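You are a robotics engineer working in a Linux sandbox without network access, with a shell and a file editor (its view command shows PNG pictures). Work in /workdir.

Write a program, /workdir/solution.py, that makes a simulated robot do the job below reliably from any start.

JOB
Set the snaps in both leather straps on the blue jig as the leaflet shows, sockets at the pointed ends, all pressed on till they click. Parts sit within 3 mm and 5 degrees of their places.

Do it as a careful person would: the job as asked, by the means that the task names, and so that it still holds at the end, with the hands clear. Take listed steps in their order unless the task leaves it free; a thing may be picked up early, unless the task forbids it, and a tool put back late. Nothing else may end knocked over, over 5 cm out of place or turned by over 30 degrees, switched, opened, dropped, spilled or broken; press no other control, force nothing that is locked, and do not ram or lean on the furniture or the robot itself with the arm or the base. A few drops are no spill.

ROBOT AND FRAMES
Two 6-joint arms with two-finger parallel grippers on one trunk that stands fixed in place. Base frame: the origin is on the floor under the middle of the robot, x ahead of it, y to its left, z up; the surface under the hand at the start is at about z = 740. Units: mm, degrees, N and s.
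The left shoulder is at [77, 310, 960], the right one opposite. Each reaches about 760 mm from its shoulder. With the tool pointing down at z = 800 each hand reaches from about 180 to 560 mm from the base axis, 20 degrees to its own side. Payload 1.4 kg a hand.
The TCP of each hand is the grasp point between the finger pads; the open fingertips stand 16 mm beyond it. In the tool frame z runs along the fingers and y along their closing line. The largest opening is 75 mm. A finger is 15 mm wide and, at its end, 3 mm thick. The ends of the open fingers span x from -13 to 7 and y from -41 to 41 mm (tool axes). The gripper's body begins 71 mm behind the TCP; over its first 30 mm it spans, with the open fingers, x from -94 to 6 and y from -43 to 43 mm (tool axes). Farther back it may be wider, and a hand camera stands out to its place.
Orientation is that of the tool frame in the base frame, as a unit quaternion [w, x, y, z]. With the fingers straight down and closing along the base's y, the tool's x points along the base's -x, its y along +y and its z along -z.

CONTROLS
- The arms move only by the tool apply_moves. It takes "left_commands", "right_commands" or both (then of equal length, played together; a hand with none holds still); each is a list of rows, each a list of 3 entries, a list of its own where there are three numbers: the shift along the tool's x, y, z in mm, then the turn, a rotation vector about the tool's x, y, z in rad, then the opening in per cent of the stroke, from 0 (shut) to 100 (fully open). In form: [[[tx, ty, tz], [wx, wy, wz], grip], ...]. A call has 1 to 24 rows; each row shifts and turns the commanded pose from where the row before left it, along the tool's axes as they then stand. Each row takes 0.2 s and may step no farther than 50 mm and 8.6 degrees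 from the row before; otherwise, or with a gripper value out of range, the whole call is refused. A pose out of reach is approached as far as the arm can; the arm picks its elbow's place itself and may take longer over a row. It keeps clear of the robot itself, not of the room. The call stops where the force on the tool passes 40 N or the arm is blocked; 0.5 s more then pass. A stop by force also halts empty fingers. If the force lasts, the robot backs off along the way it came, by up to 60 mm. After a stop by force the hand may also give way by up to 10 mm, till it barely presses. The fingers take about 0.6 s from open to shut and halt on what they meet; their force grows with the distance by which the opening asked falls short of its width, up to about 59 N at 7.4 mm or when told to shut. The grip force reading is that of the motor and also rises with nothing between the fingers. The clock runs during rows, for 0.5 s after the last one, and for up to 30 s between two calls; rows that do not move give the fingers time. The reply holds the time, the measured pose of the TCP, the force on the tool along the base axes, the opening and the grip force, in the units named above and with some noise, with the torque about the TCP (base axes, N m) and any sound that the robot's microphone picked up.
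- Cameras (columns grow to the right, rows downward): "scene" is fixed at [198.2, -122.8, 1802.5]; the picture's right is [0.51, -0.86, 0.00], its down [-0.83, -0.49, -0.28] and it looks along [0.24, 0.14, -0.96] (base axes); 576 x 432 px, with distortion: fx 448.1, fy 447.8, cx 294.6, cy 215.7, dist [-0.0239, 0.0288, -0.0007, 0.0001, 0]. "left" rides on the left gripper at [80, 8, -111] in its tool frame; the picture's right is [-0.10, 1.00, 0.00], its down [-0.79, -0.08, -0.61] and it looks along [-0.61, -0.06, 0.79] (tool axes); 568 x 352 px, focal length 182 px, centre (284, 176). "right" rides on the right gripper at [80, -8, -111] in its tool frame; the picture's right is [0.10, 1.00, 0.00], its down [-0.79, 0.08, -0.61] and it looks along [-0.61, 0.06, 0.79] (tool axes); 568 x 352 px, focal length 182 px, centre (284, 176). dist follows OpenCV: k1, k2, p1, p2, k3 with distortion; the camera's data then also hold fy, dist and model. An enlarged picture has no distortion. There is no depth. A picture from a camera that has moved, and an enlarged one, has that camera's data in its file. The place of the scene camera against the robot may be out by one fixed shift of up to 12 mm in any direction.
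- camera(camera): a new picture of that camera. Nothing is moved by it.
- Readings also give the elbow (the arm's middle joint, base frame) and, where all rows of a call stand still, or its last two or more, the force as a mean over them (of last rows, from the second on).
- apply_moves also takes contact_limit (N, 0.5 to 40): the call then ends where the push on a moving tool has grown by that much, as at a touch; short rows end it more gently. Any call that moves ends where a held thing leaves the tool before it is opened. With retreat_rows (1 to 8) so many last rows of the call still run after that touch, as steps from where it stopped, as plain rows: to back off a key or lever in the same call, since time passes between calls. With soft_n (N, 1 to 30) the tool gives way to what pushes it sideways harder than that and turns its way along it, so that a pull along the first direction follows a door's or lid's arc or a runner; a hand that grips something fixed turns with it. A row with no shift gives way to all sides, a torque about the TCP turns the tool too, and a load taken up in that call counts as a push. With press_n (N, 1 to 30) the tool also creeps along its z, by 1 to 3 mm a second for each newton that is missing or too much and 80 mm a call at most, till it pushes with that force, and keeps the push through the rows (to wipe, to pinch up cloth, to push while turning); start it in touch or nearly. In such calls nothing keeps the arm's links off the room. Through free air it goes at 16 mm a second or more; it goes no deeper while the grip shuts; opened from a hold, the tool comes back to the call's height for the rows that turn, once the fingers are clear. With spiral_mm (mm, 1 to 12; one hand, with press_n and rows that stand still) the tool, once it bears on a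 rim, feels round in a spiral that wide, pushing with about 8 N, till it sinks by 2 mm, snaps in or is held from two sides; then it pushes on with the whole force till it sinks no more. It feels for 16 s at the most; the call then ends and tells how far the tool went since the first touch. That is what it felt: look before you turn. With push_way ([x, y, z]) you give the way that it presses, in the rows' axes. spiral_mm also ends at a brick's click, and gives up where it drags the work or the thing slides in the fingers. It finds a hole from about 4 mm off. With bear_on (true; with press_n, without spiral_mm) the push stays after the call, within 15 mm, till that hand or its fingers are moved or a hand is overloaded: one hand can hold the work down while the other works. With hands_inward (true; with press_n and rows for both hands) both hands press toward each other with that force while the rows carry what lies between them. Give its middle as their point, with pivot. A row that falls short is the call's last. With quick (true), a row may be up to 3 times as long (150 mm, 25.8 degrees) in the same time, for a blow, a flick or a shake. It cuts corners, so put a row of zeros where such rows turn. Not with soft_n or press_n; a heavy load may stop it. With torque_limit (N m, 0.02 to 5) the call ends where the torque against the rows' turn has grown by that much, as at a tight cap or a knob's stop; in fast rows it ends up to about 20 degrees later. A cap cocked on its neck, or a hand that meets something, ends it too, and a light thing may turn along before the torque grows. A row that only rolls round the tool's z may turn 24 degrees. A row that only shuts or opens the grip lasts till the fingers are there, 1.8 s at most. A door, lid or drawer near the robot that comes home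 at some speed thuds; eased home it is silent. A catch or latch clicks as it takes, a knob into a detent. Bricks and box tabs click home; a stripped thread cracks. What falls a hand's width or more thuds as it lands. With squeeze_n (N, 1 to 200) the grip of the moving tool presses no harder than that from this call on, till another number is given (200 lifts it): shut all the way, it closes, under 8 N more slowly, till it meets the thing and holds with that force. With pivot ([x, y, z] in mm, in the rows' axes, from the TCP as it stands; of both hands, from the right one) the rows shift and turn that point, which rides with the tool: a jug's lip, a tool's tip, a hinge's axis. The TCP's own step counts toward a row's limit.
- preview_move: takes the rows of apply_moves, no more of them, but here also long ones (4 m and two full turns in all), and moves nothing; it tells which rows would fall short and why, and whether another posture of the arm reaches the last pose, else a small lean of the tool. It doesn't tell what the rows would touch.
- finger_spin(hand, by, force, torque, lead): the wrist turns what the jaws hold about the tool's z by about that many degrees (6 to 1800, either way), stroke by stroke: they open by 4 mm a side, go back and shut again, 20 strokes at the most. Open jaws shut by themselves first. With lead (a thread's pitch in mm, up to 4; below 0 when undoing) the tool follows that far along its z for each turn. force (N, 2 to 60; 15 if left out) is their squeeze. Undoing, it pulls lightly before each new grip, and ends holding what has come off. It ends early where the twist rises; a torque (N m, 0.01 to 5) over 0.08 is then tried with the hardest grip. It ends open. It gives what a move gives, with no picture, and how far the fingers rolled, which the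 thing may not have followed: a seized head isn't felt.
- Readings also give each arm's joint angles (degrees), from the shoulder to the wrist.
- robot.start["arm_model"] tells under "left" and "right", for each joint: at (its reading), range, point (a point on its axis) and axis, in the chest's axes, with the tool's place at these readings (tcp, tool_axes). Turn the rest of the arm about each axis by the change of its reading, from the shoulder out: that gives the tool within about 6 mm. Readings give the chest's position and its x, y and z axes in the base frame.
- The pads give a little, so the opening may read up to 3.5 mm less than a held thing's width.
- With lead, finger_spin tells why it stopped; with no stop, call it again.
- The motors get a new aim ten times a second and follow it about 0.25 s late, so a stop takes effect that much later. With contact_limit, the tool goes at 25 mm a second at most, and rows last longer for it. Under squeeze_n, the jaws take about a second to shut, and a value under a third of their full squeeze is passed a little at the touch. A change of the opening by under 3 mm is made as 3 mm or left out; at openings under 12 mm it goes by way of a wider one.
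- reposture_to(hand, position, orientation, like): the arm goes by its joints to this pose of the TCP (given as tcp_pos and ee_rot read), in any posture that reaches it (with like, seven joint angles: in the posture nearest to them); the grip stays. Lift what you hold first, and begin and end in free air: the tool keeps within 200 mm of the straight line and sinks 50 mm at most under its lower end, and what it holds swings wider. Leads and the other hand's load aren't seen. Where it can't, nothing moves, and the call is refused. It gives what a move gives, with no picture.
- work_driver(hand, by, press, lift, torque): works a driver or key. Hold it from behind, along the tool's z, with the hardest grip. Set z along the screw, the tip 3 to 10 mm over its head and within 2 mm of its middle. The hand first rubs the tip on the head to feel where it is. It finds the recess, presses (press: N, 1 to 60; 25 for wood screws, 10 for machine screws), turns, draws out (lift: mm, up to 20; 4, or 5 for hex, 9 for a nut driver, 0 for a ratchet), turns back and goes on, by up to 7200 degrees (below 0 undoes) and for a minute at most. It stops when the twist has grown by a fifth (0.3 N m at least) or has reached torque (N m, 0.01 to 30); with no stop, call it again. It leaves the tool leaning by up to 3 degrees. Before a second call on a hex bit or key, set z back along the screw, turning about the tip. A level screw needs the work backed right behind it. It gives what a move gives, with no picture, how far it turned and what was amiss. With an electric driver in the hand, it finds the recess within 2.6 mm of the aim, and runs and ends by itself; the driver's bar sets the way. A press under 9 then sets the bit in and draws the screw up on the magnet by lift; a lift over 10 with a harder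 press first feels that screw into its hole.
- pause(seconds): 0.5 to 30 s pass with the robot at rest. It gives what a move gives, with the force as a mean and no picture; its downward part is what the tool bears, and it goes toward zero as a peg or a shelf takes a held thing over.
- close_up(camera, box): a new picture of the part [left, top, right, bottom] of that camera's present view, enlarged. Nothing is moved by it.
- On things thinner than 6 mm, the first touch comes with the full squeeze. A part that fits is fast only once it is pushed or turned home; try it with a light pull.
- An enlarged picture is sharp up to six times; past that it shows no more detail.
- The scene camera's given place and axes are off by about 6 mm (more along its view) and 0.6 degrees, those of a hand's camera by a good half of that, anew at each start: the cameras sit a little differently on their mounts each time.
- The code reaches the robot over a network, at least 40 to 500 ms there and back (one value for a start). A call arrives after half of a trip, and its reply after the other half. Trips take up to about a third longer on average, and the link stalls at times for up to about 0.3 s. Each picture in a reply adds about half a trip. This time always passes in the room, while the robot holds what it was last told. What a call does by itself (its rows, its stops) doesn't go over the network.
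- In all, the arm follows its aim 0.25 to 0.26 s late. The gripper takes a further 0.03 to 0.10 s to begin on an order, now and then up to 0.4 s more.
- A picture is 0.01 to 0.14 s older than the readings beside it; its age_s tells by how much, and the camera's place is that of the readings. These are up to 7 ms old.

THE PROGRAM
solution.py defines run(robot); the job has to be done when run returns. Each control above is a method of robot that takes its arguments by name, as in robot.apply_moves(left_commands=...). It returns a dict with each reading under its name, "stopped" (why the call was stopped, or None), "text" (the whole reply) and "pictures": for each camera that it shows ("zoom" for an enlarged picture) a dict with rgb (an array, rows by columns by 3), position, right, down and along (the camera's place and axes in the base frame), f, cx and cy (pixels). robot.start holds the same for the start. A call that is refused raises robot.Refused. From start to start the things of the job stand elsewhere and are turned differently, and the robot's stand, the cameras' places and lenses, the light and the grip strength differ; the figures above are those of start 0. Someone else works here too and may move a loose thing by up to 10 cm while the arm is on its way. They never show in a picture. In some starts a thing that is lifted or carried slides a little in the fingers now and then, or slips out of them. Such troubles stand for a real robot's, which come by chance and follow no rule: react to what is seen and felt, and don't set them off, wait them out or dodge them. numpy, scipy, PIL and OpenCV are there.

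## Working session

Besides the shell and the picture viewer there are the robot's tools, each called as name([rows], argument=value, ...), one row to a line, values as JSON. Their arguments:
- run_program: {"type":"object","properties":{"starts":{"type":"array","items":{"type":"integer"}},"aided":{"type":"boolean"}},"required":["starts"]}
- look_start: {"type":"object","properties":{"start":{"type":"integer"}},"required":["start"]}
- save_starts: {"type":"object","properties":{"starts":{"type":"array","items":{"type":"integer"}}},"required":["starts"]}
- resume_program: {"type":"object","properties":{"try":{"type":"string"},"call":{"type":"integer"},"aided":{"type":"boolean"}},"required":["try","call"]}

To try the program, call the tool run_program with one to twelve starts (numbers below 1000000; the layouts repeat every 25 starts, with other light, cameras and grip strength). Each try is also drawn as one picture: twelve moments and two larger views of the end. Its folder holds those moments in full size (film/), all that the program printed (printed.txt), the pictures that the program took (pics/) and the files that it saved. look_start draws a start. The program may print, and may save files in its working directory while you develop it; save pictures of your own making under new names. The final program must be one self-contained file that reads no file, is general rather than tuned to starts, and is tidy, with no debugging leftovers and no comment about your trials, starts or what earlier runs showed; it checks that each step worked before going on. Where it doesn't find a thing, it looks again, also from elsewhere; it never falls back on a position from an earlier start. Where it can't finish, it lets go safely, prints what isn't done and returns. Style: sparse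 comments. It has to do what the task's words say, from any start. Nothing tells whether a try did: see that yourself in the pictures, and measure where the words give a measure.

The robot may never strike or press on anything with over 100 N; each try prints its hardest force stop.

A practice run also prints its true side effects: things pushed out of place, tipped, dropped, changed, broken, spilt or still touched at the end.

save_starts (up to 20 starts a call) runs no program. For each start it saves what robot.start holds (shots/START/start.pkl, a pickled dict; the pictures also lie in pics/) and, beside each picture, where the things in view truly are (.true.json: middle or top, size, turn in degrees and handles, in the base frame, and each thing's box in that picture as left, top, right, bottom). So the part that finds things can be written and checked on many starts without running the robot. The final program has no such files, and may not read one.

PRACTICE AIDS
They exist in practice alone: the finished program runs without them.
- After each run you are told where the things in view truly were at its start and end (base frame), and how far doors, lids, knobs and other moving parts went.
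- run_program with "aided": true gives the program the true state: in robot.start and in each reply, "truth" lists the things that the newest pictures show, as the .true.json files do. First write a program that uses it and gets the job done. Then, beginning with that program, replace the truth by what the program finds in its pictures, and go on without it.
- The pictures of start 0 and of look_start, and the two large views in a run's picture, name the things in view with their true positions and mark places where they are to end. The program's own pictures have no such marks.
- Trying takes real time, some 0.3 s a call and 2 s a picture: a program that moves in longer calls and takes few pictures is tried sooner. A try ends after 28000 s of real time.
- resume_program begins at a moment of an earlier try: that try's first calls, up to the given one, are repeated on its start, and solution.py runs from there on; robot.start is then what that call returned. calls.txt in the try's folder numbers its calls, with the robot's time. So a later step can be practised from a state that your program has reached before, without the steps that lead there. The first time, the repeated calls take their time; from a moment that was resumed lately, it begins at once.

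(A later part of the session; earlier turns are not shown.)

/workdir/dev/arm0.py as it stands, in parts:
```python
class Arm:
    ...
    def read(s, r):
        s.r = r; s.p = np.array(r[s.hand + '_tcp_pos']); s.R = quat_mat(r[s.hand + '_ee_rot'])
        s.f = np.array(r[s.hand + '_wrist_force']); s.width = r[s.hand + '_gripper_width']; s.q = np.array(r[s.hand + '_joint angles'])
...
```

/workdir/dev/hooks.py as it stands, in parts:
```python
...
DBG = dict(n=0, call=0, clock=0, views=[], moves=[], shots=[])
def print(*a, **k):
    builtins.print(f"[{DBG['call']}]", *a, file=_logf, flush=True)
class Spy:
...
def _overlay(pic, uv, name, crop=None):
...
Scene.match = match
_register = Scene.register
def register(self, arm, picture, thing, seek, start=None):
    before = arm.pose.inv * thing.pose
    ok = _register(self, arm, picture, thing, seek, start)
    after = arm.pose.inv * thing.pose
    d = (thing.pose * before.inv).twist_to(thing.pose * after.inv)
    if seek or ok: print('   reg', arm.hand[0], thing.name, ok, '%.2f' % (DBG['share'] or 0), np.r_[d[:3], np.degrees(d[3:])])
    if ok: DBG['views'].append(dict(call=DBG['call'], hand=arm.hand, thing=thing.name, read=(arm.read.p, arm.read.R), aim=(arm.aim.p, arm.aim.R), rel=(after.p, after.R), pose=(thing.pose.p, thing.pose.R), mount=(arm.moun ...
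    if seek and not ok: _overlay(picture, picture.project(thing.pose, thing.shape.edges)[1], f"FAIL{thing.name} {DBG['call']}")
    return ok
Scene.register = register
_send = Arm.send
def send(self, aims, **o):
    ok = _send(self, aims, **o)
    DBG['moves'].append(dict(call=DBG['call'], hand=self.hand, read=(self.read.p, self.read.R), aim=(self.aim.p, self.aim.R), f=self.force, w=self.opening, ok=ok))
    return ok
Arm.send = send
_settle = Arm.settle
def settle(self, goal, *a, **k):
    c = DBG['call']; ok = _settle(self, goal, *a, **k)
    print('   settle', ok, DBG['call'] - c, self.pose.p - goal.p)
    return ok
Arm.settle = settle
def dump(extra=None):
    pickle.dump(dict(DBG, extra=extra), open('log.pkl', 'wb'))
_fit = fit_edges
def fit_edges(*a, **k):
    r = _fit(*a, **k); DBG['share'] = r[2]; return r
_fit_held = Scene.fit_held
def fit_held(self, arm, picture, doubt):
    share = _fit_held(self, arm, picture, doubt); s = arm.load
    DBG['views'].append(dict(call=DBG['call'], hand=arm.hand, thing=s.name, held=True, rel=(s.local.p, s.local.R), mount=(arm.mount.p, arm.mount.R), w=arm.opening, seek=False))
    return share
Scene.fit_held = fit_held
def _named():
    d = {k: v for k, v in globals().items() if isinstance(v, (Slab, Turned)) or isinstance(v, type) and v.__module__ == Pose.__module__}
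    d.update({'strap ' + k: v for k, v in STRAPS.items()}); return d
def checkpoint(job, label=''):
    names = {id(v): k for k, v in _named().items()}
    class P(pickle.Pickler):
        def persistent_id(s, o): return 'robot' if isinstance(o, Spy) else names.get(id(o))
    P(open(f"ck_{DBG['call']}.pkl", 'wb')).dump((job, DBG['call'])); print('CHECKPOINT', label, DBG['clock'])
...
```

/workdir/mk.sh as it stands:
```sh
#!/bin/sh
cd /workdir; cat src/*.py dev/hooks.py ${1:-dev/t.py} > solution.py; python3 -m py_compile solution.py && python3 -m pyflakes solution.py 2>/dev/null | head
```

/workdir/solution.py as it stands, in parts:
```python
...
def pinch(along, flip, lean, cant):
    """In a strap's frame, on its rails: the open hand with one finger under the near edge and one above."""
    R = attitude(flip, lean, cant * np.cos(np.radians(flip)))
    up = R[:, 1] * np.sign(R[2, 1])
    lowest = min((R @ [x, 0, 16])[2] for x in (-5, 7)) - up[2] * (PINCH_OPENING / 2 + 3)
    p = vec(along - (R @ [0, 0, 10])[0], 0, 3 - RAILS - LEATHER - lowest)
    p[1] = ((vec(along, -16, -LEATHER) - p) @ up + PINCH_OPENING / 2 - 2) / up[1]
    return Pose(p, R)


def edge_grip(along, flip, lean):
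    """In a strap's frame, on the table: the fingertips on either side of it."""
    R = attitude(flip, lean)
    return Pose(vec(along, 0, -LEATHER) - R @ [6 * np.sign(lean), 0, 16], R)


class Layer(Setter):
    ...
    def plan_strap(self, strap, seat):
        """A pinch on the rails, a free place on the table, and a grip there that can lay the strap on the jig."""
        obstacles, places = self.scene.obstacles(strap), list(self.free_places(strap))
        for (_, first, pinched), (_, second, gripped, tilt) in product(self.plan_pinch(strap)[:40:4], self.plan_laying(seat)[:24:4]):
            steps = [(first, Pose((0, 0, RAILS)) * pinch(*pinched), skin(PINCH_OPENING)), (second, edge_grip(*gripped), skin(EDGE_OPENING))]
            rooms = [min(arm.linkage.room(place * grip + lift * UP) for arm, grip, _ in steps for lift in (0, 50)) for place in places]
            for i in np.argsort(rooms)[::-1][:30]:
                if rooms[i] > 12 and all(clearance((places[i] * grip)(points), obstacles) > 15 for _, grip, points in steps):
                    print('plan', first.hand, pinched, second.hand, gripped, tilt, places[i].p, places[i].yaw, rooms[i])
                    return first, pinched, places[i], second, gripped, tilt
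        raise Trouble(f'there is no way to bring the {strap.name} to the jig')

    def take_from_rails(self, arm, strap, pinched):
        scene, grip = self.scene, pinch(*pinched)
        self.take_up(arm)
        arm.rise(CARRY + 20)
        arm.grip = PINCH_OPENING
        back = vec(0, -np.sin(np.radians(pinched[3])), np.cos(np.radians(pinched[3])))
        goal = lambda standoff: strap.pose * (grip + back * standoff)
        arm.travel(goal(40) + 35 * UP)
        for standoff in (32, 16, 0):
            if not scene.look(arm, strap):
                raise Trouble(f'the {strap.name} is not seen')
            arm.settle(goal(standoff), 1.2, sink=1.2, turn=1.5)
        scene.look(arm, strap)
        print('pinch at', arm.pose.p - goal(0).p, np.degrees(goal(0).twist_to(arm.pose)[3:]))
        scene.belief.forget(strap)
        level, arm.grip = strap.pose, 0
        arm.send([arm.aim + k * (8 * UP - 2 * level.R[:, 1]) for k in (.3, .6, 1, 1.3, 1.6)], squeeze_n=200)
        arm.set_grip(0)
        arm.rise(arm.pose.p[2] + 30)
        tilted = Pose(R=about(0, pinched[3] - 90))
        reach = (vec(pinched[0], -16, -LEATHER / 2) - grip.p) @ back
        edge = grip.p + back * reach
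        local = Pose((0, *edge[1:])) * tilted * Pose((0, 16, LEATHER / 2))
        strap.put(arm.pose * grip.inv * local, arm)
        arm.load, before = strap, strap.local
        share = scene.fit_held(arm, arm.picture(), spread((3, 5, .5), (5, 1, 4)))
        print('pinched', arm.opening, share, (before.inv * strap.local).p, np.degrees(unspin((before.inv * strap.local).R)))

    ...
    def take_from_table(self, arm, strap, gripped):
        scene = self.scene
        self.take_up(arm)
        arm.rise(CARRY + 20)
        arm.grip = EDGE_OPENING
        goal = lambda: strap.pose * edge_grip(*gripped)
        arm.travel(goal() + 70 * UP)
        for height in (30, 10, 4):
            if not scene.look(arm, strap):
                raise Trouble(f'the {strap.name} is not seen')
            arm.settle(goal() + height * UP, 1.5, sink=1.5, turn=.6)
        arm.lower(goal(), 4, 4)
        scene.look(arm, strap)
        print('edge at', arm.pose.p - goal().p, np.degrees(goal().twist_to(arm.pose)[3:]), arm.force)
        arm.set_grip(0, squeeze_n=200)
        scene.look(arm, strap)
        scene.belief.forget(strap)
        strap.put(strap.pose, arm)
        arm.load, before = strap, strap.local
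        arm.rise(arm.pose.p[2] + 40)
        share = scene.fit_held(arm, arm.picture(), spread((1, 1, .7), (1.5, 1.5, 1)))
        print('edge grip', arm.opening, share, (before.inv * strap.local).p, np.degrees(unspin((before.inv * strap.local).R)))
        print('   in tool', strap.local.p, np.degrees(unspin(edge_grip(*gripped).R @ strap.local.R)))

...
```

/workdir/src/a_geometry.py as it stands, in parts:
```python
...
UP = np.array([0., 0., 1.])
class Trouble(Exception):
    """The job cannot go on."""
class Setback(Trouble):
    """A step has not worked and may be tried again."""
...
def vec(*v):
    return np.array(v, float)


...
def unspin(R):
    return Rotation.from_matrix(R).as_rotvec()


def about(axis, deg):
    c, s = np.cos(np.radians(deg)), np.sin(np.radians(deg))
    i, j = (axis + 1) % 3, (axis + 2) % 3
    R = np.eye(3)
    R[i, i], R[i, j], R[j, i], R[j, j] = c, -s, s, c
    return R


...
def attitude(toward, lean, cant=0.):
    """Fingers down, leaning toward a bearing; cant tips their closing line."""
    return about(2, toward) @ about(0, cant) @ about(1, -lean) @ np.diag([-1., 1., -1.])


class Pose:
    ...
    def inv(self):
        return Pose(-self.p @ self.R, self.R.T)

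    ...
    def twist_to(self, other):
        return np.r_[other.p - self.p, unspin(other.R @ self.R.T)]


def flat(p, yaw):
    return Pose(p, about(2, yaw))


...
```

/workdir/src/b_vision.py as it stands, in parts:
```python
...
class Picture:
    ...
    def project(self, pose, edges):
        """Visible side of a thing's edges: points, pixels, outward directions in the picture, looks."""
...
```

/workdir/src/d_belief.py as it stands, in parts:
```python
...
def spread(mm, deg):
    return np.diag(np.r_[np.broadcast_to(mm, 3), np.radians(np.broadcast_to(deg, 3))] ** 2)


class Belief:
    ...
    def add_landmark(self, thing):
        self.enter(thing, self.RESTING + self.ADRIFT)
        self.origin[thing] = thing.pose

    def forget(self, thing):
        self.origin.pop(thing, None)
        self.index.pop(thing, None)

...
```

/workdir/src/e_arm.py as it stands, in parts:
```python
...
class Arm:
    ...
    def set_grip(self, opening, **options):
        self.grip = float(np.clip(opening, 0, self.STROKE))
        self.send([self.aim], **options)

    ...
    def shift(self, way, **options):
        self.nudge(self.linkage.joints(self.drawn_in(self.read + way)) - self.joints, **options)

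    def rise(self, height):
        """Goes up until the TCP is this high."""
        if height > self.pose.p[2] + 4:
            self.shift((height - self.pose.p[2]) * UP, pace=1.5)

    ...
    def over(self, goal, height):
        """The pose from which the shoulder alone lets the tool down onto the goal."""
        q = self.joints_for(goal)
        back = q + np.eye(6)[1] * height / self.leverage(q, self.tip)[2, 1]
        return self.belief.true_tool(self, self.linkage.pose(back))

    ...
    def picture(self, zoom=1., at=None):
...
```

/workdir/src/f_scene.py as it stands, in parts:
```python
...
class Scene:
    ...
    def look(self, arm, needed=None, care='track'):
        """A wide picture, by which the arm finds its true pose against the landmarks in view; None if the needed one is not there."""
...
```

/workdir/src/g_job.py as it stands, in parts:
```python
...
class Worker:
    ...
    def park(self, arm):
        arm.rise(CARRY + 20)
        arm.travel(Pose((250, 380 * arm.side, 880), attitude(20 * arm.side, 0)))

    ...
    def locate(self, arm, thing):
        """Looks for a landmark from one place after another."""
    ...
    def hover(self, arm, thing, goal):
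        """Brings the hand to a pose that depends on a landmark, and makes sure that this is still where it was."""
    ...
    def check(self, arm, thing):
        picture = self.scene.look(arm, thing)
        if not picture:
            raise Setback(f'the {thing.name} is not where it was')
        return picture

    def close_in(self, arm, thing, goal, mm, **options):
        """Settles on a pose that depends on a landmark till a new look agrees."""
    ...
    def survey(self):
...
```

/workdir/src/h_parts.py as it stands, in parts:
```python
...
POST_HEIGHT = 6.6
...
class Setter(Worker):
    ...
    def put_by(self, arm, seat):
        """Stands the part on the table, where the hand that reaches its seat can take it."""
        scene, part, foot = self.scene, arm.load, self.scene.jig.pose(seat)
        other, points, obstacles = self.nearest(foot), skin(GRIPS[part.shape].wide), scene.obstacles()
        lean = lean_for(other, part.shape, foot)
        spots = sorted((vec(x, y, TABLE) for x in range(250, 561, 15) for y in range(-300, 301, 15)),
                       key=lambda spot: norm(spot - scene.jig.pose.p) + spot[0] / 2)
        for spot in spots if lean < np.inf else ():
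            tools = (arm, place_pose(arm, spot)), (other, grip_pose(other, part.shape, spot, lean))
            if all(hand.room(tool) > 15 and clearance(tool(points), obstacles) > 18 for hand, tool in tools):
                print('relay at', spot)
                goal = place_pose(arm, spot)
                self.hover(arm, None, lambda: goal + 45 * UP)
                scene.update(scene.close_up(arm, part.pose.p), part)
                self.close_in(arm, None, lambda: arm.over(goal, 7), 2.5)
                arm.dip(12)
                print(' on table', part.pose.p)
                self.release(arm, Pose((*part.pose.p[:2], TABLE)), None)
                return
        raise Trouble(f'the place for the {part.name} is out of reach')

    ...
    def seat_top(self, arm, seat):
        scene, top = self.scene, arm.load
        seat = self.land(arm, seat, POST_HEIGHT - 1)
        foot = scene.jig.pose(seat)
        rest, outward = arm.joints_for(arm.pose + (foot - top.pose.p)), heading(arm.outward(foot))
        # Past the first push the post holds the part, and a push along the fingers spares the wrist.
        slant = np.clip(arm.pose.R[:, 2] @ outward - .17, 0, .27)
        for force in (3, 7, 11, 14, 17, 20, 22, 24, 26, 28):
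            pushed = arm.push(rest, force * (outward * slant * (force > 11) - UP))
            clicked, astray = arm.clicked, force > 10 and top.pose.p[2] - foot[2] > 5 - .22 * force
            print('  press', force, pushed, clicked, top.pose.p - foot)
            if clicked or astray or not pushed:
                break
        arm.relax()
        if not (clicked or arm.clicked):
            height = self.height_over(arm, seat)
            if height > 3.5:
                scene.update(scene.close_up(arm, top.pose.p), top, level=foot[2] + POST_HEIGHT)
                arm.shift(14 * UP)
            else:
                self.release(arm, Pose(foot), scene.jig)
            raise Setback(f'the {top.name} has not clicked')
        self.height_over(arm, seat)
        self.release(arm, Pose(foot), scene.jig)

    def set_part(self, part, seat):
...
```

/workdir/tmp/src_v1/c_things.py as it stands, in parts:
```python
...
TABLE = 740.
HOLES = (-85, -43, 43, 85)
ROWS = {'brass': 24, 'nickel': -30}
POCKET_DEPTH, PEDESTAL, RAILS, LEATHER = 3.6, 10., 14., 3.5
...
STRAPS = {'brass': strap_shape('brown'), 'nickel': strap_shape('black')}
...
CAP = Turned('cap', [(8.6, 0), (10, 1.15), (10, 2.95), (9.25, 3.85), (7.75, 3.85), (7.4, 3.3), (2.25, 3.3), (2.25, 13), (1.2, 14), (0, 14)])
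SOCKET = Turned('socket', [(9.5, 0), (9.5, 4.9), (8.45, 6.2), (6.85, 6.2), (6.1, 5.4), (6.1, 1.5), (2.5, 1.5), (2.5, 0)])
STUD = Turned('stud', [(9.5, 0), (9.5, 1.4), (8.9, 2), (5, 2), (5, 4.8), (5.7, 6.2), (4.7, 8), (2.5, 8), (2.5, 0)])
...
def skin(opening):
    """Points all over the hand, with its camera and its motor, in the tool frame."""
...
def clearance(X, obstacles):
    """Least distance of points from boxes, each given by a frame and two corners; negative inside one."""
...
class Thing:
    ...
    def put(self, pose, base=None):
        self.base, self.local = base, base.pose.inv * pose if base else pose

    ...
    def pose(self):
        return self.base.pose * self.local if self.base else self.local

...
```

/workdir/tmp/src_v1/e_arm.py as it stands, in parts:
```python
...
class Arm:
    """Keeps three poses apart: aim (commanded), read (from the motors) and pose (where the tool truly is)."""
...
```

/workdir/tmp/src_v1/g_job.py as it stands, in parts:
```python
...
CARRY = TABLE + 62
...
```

```bash
cd /workdir && cat > src/i_straps.py <<'EOF'


# ---------------------------------------------------------------- the straps

PINCH_OPENING, EDGE_OPENING = 24., 44.
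# A way to hold a strap: the tool's pose in the strap's frame, and how the strap is tipped when it is set down.
Hold = namedtuple('Hold', 'arm tool opening tilt')


def pinch(along, flip, lean, cant):
    """In a strap's frame, on its rails: the open hand with one finger under the near edge and one above."""
    R = attitude(flip, lean, cant * np.cos(np.radians(flip)))
    up = R[:, 1] * np.sign(R[2, 1])
    lowest = min((R @ [x, 0, 16])[2] for x in (-5, 7)) - up[2] * (PINCH_OPENING / 2 + 3)
    p = vec(along - (R @ [0, 0, 10])[0], 0, 3 - RAILS - LEATHER - lowest)
    p[1] = ((vec(along, -16, -LEATHER) - p) @ up + PINCH_OPENING / 2 - 2) / up[1]
    return Pose(p, R)


def edge_grip(along, flip, lean):
    """In a strap's frame, on the table: the fingertips on either side of it."""
    R = attitude(flip, lean)
    return Pose(vec(along, 0, -LEATHER) - R @ [6 * np.sign(lean), 0, 16], R)


def ranked(plans):
    return [plan for _, plan in sorted(plans, key=lambda plan: -plan[0])]


class Layer(Setter):
    def pinches(self, strap):
        obstacles, points, plans = self.scene.obstacles(strap), skin(PINCH_OPENING), []
        for along, flip, lean, cant in product((-95, -40, -20, 0, 20, 35, 88), (0, 180), range(-20, 31, 10), (45, 50, 55)):
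            tool = pinch(along, flip, lean, cant)
            for arm in self.arms:
                room = arm.linkage.room(strap.pose * tool)
                if room > 5:
                    merit = min(room / 3, clearance((strap.pose * tool)(points), obstacles), 7) - abs(along) / 100 - abs(lean) / 50
                    plans.append((merit, Hold(arm, tool, PINCH_OPENING, cant - 90)))
        return ranked(plans)

    def edge_holds(self, place, tilts=(0, -4, 4, -8, 8)):
        """Holds by the edges in which a hand reaches a place, best first."""
        plans = []
        for along, flip, lean, tilt in product((-64, -20, 0, 15, 64), (0, 180), range(-20, 36, 5), tilts):
            tool = edge_grip(along, flip, lean)
            for arm in self.arms:
                room = arm.linkage.room(place * Pose(15 * UP, about(0, tilt)) * tool)
                if room > 5:
                    merit = min(room, 18) / 3 - abs(along + 10 * np.cos(np.radians(flip))) / 30 - abs(lean - 8) / 12 - abs(tilt) / 4
                    plans.append((merit, Hold(arm, tool, EDGE_OPENING, tilt)))
        return ranked(plans)

    def possible(self, hold, place, obstacles, room=12, gap=15):
        tool = place * hold.tool
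        return min(hold.arm.linkage.room(tool + lift * UP) for lift in (0, 50)) > room and clearance(tool(skin(hold.opening)), obstacles) > gap

    def stopover(self, strap, firsts, seconds):
        """One of the first holds and a free place on the table to which it brings the strap for one of the second."""
        obstacles, body = self.scene.obstacles(strap), vec(*product(np.linspace(-125, 108, 16), (-16, 16), [0]))
        places = [flat((x, y, TABLE + LEATHER), yaw) for x, y, yaw in product(range(240, 481, 20), range(-280, 281, 35), range(0, 360, 15))]
        places = [place for place in places if place(body)[:, 0].min() > 215 and clearance(place(body), obstacles) > 28]
        for first, second in product(firsts[:40:4], seconds[:24:4]):
            holds = first._replace(tool=first.tool + RAILS * UP * (first.opening == PINCH_OPENING)), second
            for place in ranked((min(hold.arm.linkage.room(place * hold.tool + 25 * UP) for hold in holds), place) for place in places)[:30]:
                if all(self.possible(hold, place, obstacles) for hold in holds):
                    return first, place
        raise Trouble(f'there is no way to bring the {strap.name} to the jig')

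    def take_from_rails(self, strap, hold):
        scene, arm = self.scene, hold.arm
        arm.grip = PINCH_OPENING
        back = vec(0, -np.cos(np.radians(hold.tilt)), -np.sin(np.radians(hold.tilt)))
        goal = lambda standoff=0: strap.pose * (hold.tool + back * standoff)
        self.hover(arm, strap, lambda: goal(40) + 35 * UP)
        for standoff in (32, 16):
            self.close_in(arm, strap, lambda: goal(standoff), 2, deg=2)
        self.close_in(arm, strap, goal, 1.5, deg=2)
        print('pinch at', arm.pose.p - goal().p, np.degrees(goal().twist_to(arm.pose)[3:]))
        level, arm.grip = strap.pose, 0
        arm.send([arm.aim + k * (8 * UP - 2 * level.R[:, 1]) for k in (.3, .6, 1, 1.3, 1.6)], squeeze_n=200)
        arm.set_grip(0)
        arm.rise(arm.pose.p[2] + 30)
        print('pinched', arm.opening)
        if not 1.2 < arm.opening < 6:
            arm.set_grip(PINCH_OPENING)
            raise Setback(f'the {strap.name} is not between the fingers')
        edge = hold.tool.p + back * ((vec(0, -16, -LEATHER / 2) - hold.tool.p) @ back)
        scene.belief.forget(strap)
        strap.put(arm.pose * hold.tool.inv * Pose((0, *edge[1:]), about(0, hold.tilt)) * Pose((0, 16, LEATHER / 2)), arm)
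        arm.load = strap

    def take_by_edges(self, strap, hold):
        scene, arm = self.scene, hold.arm
        arm.grip = EDGE_OPENING
        goal = lambda: strap.pose * hold.tool
        self.hover(arm, strap, lambda: goal() + 70 * UP)
        self.close_in(arm, strap, lambda: goal() + 25 * UP, 3, deg=1.5)
        self.close_in(arm, strap, lambda: arm.over(goal(), 6), 1.5, deg=.8, slack=2)
        arm.dip(10)
        self.check(arm, strap)
        print('edge at', arm.pose.p - goal().p, np.degrees(goal().twist_to(arm.pose)[3:]))
        arm.set_grip(0, squeeze_n=200)
        if abs(arm.opening - 30.5) > 3:
            arm.set_grip(EDGE_OPENING)
            raise Setback(f'the {strap.name} is not between the fingers')
        scene.look(arm, strap)
        scene.belief.forget(strap)
        strap.put(strap.pose, arm)
        arm.load, before = strap, strap.local
        arm.rise(arm.pose.p[2] + 40)
        seen = scene.fit_held(arm, arm.picture(), spread((1, 1, .7), (1.5, 1.5, 1)))
        print('edge grip', arm.opening, seen, (before.inv * strap.local).p, np.degrees(unspin((before.inv * strap.local).R)))

    def let_go(self, arm, place):
        strap, arm.load = arm.load, None
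        strap.put(place)
        self.scene.belief.add_landmark(strap)

    def put_on_table(self, hold, place):
        arm, strap = hold.arm, hold.arm.load
        pinched, far = hold.opening == PINCH_OPENING, Pose((0, 16, -LEATHER))
        goal = place * far * Pose(R=about(0, hold.tilt)) * far.inv * strap.local.inv
        arm.rise(CARRY + 15)
        self.hover(arm, None, lambda: goal + 55 * UP)
        arm.settle(arm.over(goal, 12), 4, deg=(4, 1.5, 3))
        arm.dip(20)
        print('on table', arm.pose.p - goal.p)
        self.let_go(arm, place)
        arm.set_grip(16 if pinched else EDGE_OPENING)
        away = -place.R[:, 1] * pinched
        arm.send([arm.aim + (away * d + h * UP) for d, h in ((8, 6), (16, 11), (24, 16), (32, 22), (40, 32), (45, 60))])

    def lay(self, hold, seat):
        scene, jig, arm, strap = self.scene, self.scene.jig, hold.arm, hold.arm.load
        goal = lambda height: jig.pose * seat * Pose((POST_HEIGHT + LEATHER + height) * UP, about(0, hold.tilt)) * strap.local.inv
        def refit(picture):
            before = strap.local
            seen = scene.fit_held(arm, picture, spread((1, .5, .5), (.7, 1, .5)))
            off = (jig.pose * seat).inv * strap.pose
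            print('   held', seen, (before.inv * strap.local).p, np.degrees(unspin((before.inv * strap.local).R)), 'off', off.p, np.degrees(unspin(off.R)))
        refit(self.hover(arm, jig, lambda: goal(45)))
        refit(self.close_in(arm, jig, lambda: goal(18), 2, deg=(2, .8, .8)))
        refit(self.close_in(arm, jig, lambda: arm.over(goal(-1), 6.5), .55, deg=(2, .6, .25), slack=2))
        arm.settle(arm.over(goal(-1), 6.5), .55, deg=(2, .6, .25), slack=2)
        arm.dip((strap.pose.p - (goal(-4) * strap.local).p)[2])
        arm.shift(-8 * UP, free=False, pace=.4)
        refit(self.check(arm, jig))
        if (jig.pose * seat).inv(strap.pose([[-85, 0, 0], [85, 0, 0]]))[:, 2].max() > 8:
            raise Setback(f'the {strap.name} has missed its posts')
        self.let_go(arm, jig.pose * seat)
        arm.set_grip(40)
        arm.shift(25 * UP)

    def lies_on(self, strap, seat):
        """Looks whether a strap is on its posts; if so, it counts as a part of the jig from then on."""
        scene, arm = self.scene, self.active
        self.locate(arm, strap)
        off = (scene.jig.pose * seat).inv * strap.pose
        print('LIES', off.p, np.degrees(unspin(off.R)))
        if abs(off([[-85, 0, 0], [85, 0, 0]]) - [[-85, 0, 0], [85, 0, 0]]).max() > 2.5:
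            return False
        scene.belief.forget(strap)
        strap.put(scene.jig.pose * seat, scene.jig)
        return True

    def set_strap(self, strap, seat):
        scene, hold, place = self.scene, None, None
        for _ in range(10):
            try:
                if strap.base is None:
                    obstacles, layings = scene.obstacles(strap), self.edge_holds(scene.jig.pose * seat)
                    if norm(strap.pose.p - scene.rack([0, 32, 0])) < 90 and strap.pose.p[2] > TABLE + RAILS:
                        hold, place = self.stopover(strap, self.pinches(strap), layings)
                        print('plan', hold.arm.hand, hold.tilt, place.p, place.yaw)
                        self.take_from_rails(strap, hold)
                    else:
                        hold, place = next((hold for hold in layings if self.possible(hold, strap.pose, obstacles, 6, 3)), None), None
                        if not hold:
                            holds = [hold for hold in self.edge_holds(strap.pose, [0]) if self.possible(hold, strap.pose, obstacles, 6, 3)]
                            hold, place = self.stopover(strap, holds, layings)
                        print('plan edges', hold.arm.hand, hold.tilt, hold.tool.p, place and place.p)
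                        self.take_by_edges(strap, hold)
                if place:
                    self.put_on_table(hold, place)
                    self.locate(hold.arm, strap)
                else:
                    self.lay(hold, seat)
                    if self.lies_on(strap, seat):
                        return
            except Setback as setback:
                print('SETBACK', setback)
                if strap.base and strap.base.opening < 1.2:
                    raise Trouble(setback)
        raise Trouble(f'the {strap.name} does not get onto its posts')
EOF
cat > src/j_run.py <<'EOF'


# ---------------------------------------------------------------- the job

class Job(Layer):
    def steps(self):
        """What the leaflet shows, in its order."""
        caps = [(metal, CAP, (x, y, -POCKET_DEPTH)) for metal, y in ROWS.items() for x in HOLES]
        straps = [(metal, STRAPS[metal], (0, y, STRAP_TOP)) for metal, y in ROWS.items()]
        tops = [(metal, SOCKET if x < 0 else STUD, (x, y, STRAP_TOP)) for metal, y in ROWS.items() for x in HOLES]
        return caps + straps + tops

    def do(self, metal, shape, seat):
        scene, seat = self.scene, vec(*seat)
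        if shape is STRAPS[metal]:
            return self.set_strap(scene.straps[metal], Pose(seat))
        spare = [part for part in scene.parts if part.metal == metal and part.shape is shape and part.base is not scene.jig]
        # The part that is hardest to reach goes to the seat that is, so that one hand does as much as it can.
        self.set_part(min(spare, key=lambda part: norm(part.pose.p - scene.jig.pose(seat))), seat)
EOF
sed -i 's/^POCKET_DEPTH, PEDESTAL, RAILS, LEATHER = .*/POCKET_DEPTH, PEDESTAL, RAILS, LEATHER, STRAP_TOP = 3.6, 10., 14., 3.5, 3.8/' src/c_things.py
sed -i '/The part that is hardest to reach/d' src/j_run.py
sed -i 's/self.release(arm, Pose(foot), scene.jig)/self.release(arm, Pose(foot), scene.jig)/' src/h_parts.py
python3 - <<'EOF'
p='/workdir/dev/hooks.py'; s=open(p).read()
a=s.index("_register = Scene.register"); b=s.index("def _named")
s=s[:a]+'''_register = Scene.register
def register(self, arm, picture, thing, care):
    before = arm.pose.inv * thing.pose; DBG['fits'] = []
    ok = _register(self, arm, picture, thing, care)
    after = arm.pose.inv * thing.pose
    d = (thing.pose * before.inv).twist_to(thing.pose * after.inv)
    if care != 'aside' or ok: print('   reg', arm.hand[0], thing.name, care, ok, ' '.join('%.2f/%.2f' % f for f in DBG['fits']), np.r_[d[:3], np.degrees(d[3:])])
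    if ok: DBG['views'].append(dict(call=DBG['call'], hand=arm.hand, thing=thing.name, read=(arm.read.p, arm.read.R), aim=(arm.aim.p, arm.aim.R), rel=(after.p, after.R), pose=(thing.pose.p, thing.pose.R), mount=(arm.mount.p, arm.mount.R), w=arm.opening, care=care))
    if care != 'aside' and not ok: _overlay(picture, picture.project(thing.pose, thing.shape.edges)[1], f"FAIL{thing.name} {DBG['call']}")
    return ok
Scene.register = register
_send = Arm.send
def send(self, aims, **o):
    ok = _send(self, aims, **o)
    DBG['moves'].append(dict(call=DBG['call'], hand=self.hand, read=(self.read.p, self.read.R), aim=(self.aim.p, self.aim.R), q=self.angles, w=self.opening, ok=ok))
    return ok
Arm.send = send
_nudge = Arm.nudge
def nudge(self, turn, **o):
    q = self.angles; _nudge(self, turn, **o)
    DBG.setdefault('nudges', []).append((DBG['call'], self.hand, q, turn, self.angles - q, o))
Arm.nudge = nudge
_settle = Arm.settle
def settle(self, goal, mm, *a, **k):
    c = DBG['call']; ok = _settle(self, goal, mm, *a, **k)
    print('   settle', mm, ok, DBG['call'] - c, self.pose(self.tip) - goal(self.tip), 'room %.0f' % self.room(goal))
    return ok
Arm.settle = settle
def dump(extra=None):
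    pickle.dump(dict(DBG, extra=extra), open('log.pkl', 'wb'))
_fit = fit_edges
def fit_edges(*a, **k):
    r = _fit(*a, **k); DBG.setdefault('fits', []).append((r.share, r.bulk)); return r
_fit_held = Scene.fit_held
def fit_held(self, arm, picture, doubt):
    ok = _fit_held(self, arm, picture, doubt); s = arm.load
    DBG['views'].append(dict(call=DBG['call'], hand=arm.hand, thing=s.name, held=True, rel=(s.local.p, s.local.R), mount=(arm.mount.p, arm.mount.R), w=arm.opening, care='held'))
    _overlay(picture, picture.project(s.pose, s.shape.edges)[1], f"held {DBG['call']} %.2f/%.2f" % DBG['fits'][-1])
    return ok
Scene.fit_held = fit_held
'''+s[b:]
open(p,'w').write(s)
EOF
cat > dev/t.py <<'EOF'
def finish(job, first=0):
    import traceback
    try:
        if first is None:
            job.survey(); first = 0
            print([(t.name, t.pose.p, round(t.pose.yaw, 1)) for t in job.scene.landmarks]); checkpoint(job, 'step 0')
        for i, step in list(enumerate(job.steps()))[first:]:
            print('====', i, step[0], step[1].name, step[2], DBG['clock'])
            job.do(*step); checkpoint(job, f'step {i + 1}')
        job.park(job.active); builtins.print('ALL DONE')
    except Exception:
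        print(traceback.format_exc()); builtins.print('FAILED', DBG['call'], traceback.format_exc().split('\n')[-2])
    finally:
        dump()
def run(robot):
    finish(Job(Spy(robot)), None)
EOF
./mk.sh
```

```text
(no output)
```

run_program(starts=[9,2,0,3])

```text
start 9: the program ran to its end; ended at 636 s after 520 calls; force stops 0; side effects: ss nickel cap0 is still touched; picture: runs/019_start9/film.png
truly, at the start (base frame, mm): snap jig middle [511.0, 50.0, 751.0], turned -90.0 degrees; brass snap cap middle [549.0, 429.0, 767.0], turned -115.0 degrees; brass snap cap middle [528.0, 383.0, 767.0], turned -115.0 degrees; brass snap cap middle [507.0, 338.0, 767.0], turned -115.0 degrees; brass snap cap middle [487.0, 292.0, 767.0], turned -115.0 degrees; brown leather strap middle [625.0, 78.0, 756.0], turned -95.0 degrees; nickel snap cap middle [516.0, -205.0, 767.0], turned -70.0 degrees; nickel snap cap middle [534.0, -252.0, 767.0], turned -70.0 degrees; nickel snap cap middle [551.0, -299.0, 767.0], turned -70.0 degrees; nickel snap cap middle [568.0, -345.0, 767.0], turned -70.0 degrees; black leather strap middle [689.0, 73.0, 756.0], turned -95.0 degrees; brass snap socket middle [555.0, 316.0, 763.0], turned -115.0 degrees; brass snap socket middle [596.0, 407.0, 763.0], turned -115.0 degrees; brass snap stud middle [534.0, 271.0, 764.0], turned -115.0 degrees; brass snap stud middle [575.0, 362.0, 764.0], turned -115.0 degrees; nickel snap socket middle [600.0, -280.0, 763.0], turned -70.0 degrees
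truly, at the end (base frame, mm): snap jig middle [511.0, 50.0, 751.0], turned -90.0 degrees; brass snap cap middle [535.0, -35.0, 759.0], turned -163.0 degrees; brass snap cap middle [535.0, 7.0, 759.0], turned -155.0 degrees; brass snap cap middle [535.0, 93.0, 759.0], turned -142.0 degrees; brass snap cap middle [534.0, 135.0, 759.0], turned -134.0 degrees; brown leather strap middle [625.0, 78.0, 756.0], turned -95.0 degrees; nickel snap cap middle [485.0, 138.0, 763.0], turned -36.0 degrees; nickel snap cap middle [534.0, -252.0, 767.0], turned -70.0 degrees; nickel snap cap middle [551.0, -299.0, 767.0], turned -70.0 degrees; nickel snap cap middle [568.0, -345.0, 767.0], turned -70.0 degrees; black leather strap middle [689.0, 73.0, 756.0], turned -95.0 degrees; brass snap socket middle [596.0, 407.0, 763.0], turned -115.0 degrees; brass snap stud middle [534.0, 271.0, 764.0], turned -115.0 degrees; nickel snap socket middle [600.0, -280.0, 763.0], turned -70.0 degrees; nickel snap socket middle [565.0, -187.0, 763.0], turned -70.0 degrees; nickel snap stud middle [617.0, -327.0, 764.0], turned -70.0 degrees
FAILED 520 <run_path>.Trouble: the nickel cap has missed its pocket

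start 2: the program ran to its end; ended at 774 s after 648 calls; force stops 0; side effects: none; picture: runs/019_start2/film.png
truly, at the start (base frame, mm): snap jig middle [419.0, 74.0, 751.0], turned -172.0 degrees; brass snap cap middle [523.0, 391.0, 767.0], turned -120.0 degrees; brass snap cap middle [498.0, 348.0, 767.0], turned -120.0 degrees; brass snap cap middle [473.0, 304.0, 767.0], turned -120.0 degrees; brass snap cap middle [449.0, 261.0, 767.0], turned -120.0 degrees; brown leather strap middle [605.0, 11.0, 756.0], turned -90.0 degrees; nickel snap cap middle [385.0, -195.0, 767.0], turned -61.0 degrees; nickel snap cap middle [409.0, -239.0, 767.0], turned -61.0 degrees; nickel snap cap middle [433.0, -283.0, 767.0], turned -61.0 degrees; nickel snap cap middle [457.0, -327.0, 767.0], turned -61.0 degrees; black leather strap middle [669.0, 11.0, 756.0], turned -90.0 degrees; brass snap socket middle [519.0, 279.0, 763.0], turned -120.0 degrees; brass snap socket middle [568.0, 365.0, 763.0], turned -120.0 degrees; brass snap stud middle [494.0, 235.0, 764.0], turned -120.0 degrees; brass snap stud middle [543.0, 322.0, 764.0], turned -120.0 degrees; nickel snap socket middle [479.0, -258.0, 763.0], turned -61.0 degrees
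truly, at the end (base frame, mm): snap jig middle [419.0, 74.0, 751.0], turned -172.0 degrees; brass snap cap middle [339.0, 38.0, 759.0], turned -173.0 degrees; brown leather strap middle [432.0, 51.0, 758.0], turned -172.0 degrees; nickel snap cap middle [499.0, 116.0, 759.0], turned -29.0 degrees; nickel snap cap middle [457.0, 110.0, 759.0], turned -29.0 degrees; nickel snap cap middle [372.0, 98.0, 759.0], turned -11.0 degrees; nickel snap cap middle [331.0, 91.0, 759.0], turned -2.0 degrees; black leather strap middle [321.0, -90.0, 756.0], turned -138.0 degrees; brass snap socket middle [519.0, 279.0, 763.0], turned -120.0 degrees; brass snap socket middle [568.0, 365.0, 763.0], turned -120.0 degrees; brass snap stud middle [494.0, 235.0, 764.0], turned -120.0 degrees; brass snap stud middle [543.0, 322.0, 764.0], turned -120.0 degrees; nickel snap socket middle [479.0, -258.0, 763.0], turned -61.0 degrees; nickel snap socket middle [431.0, -170.0, 763.0], turned -61.0 degrees; nickel snap stud middle [503.0, -302.0, 764.0], turned -61.0 degrees; nickel snap stud middle [455.0, -214.0, 764.0], turned -61.0 degrees
FAILED 648 <run_path>.Trouble: the black strap is not found

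start 0: the program ran to its end; ended at 744 s after 510 calls; force stops 0; side effects: ss brass cap0 is still touched; picture: runs/019_start0/film.png
truly, at the start (base frame, mm): snap jig middle [451.0, 12.0, 751.0], turned 4.0 degrees; brass snap cap middle [427.0, 279.0, 767.0], turned -66.0 degrees; brass snap cap middle [448.0, 233.0, 767.0], turned -66.0 degrees; brass snap cap middle [468.0, 187.0, 767.0], turned -66.0 degrees; brass snap cap middle [488.0, 142.0, 767.0], turned -66.0 degrees; brown leather strap middle [633.0, 13.0, 756.0], turned -83.0 degrees; nickel snap cap middle [582.0, -287.0, 767.0], turned -117.0 degrees; nickel snap cap middle [559.0, -331.0, 767.0], turned -117.0 degrees; nickel snap cap middle [536.0, -376.0, 767.0], turned -117.0 degrees; nickel snap cap middle [512.0, -420.0, 767.0], turned -117.0 degrees; black leather strap middle [697.0, 21.0, 756.0], turned -83.0 degrees; brass snap socket middle [515.0, 208.0, 763.0], turned -66.0 degrees; brass snap socket middle [475.0, 300.0, 763.0], turned -66.0 degrees; brass snap stud middle [536.0, 163.0, 764.0], turned -66.0 degrees; brass snap stud middle [495.0, 254.0, 764.0], turned -66.0 degrees; nickel snap socket middle [582.0, -400.0, 763.0], turned -117.0 degrees
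truly, at the end (base frame, mm): snap jig middle [451.0, 12.0, 751.0], turned 4.0 degrees; brass snap cap middle [537.0, 39.0, 767.0], turned -88.0 degrees; brass snap cap middle [492.0, 39.0, 759.0], turned -87.0 degrees; brass snap cap middle [406.0, 33.0, 759.0], turned -90.0 degrees; brass snap cap middle [364.0, 30.0, 759.0], turned -88.0 degrees; brown leather strap middle [633.0, 13.0, 756.0], turned -83.0 degrees; nickel snap cap middle [582.0, -287.0, 767.0], turned -117.0 degrees; nickel snap cap middle [559.0, -331.0, 767.0], turned -117.0 degrees; nickel snap cap middle [536.0, -376.0, 767.0], turned -117.0 degrees; nickel snap cap middle [512.0, -420.0, 767.0], turned -117.0 degrees; black leather strap middle [697.0, 21.0, 756.0], turned -83.0 degrees; brass snap stud middle [536.0, 163.0, 764.0], turned -66.0 degrees; nickel snap socket middle [582.0, -400.0, 763.0], turned -117.0 degrees; nickel snap socket middle [628.0, -311.0, 763.0], turned -117.0 degrees; nickel snap stud middle [559.0, -444.0, 764.0], turned -117.0 degrees; nickel snap stud middle [605.0, -355.0, 764.0], turned -117.0 degrees
FAILED 510 <run_path>.Trouble: the left hand does not come to rest

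start 3: the program ran to its end; ended at 557 s after 443 calls; force stops 0; side effects: ss brown strap is still touched; picture: runs/019_start3/film.png
truly, at the start (base frame, mm): snap jig middle [439.0, 5.0, 751.0], turned -17.0 degrees; brass snap cap middle [497.0, 354.0, 767.0], turned -108.0 degrees; brass snap cap middle [482.0, 306.0, 767.0], turned -108.0 degrees; brass snap cap middle [466.0, 259.0, 767.0], turned -108.0 degrees; brass snap cap middle [451.0, 211.0, 767.0], turned -108.0 degrees; brown leather strap middle [626.0, 4.0, 756.0], turned -90.0 degrees; nickel snap cap middle [474.0, -146.0, 767.0], turned -85.0 degrees; nickel snap cap middle [479.0, -196.0, 767.0], turned -85.0 degrees; nickel snap cap middle [483.0, -245.0, 767.0], turned -85.0 degrees; nickel snap cap middle [487.0, -295.0, 767.0], turned -85.0 degrees; black leather strap middle [690.0, 4.0, 756.0], turned -90.0 degrees; brass snap socket middle [516.0, 243.0, 763.0], turned -108.0 degrees; brass snap socket middle [547.0, 338.0, 763.0], turned -108.0 degrees; brass snap stud middle [501.0, 195.0, 764.0], turned -108.0 degrees; brass snap stud middle [531.0, 290.0, 764.0], turned -108.0 degrees; nickel snap socket middle [535.0, -241.0, 763.0], turned -85.0 degrees
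truly, at the end (base frame, mm): snap jig middle [439.0, 5.0, 751.0], turned -17.0 degrees; brass snap cap middle [527.0, 3.0, 759.0], turned -151.0 degrees; brass snap cap middle [487.0, 15.0, 759.0], turned -140.0 degrees; brass snap cap middle [404.0, 41.0, 759.0], turned -139.0 degrees; brass snap cap middle [364.0, 53.0, 759.0], turned -135.0 degrees; brown leather strap middle [286.0, 26.0, 793.0], turned -93.0 degrees; nickel snap cap middle [349.0, 1.0, 759.0], turned -59.0 degrees; nickel snap cap middle [388.0, -11.0, 759.0], turned -58.0 degrees; nickel snap cap middle [470.0, -37.0, 759.0], turned -61.0 degrees; nickel snap cap middle [511.0, -49.0, 759.0], turned -53.0 degrees; black leather strap middle [690.0, 4.0, 756.0], turned -90.0 degrees; brass snap socket middle [516.0, 243.0, 763.0], turned -108.0 degrees; brass snap socket middle [547.0, 338.0, 763.0], turned -108.0 degrees; brass snap stud middle [501.0, 195.0, 764.0], turned -108.0 degrees; brass snap stud middle [531.0, 290.0, 764.0], turned -108.0 degrees; nickel snap socket middle [535.0, -241.0, 763.0], turned -85.0 degrees
FAILED 443 <run_path>.Trouble: the right arm does not get through
```

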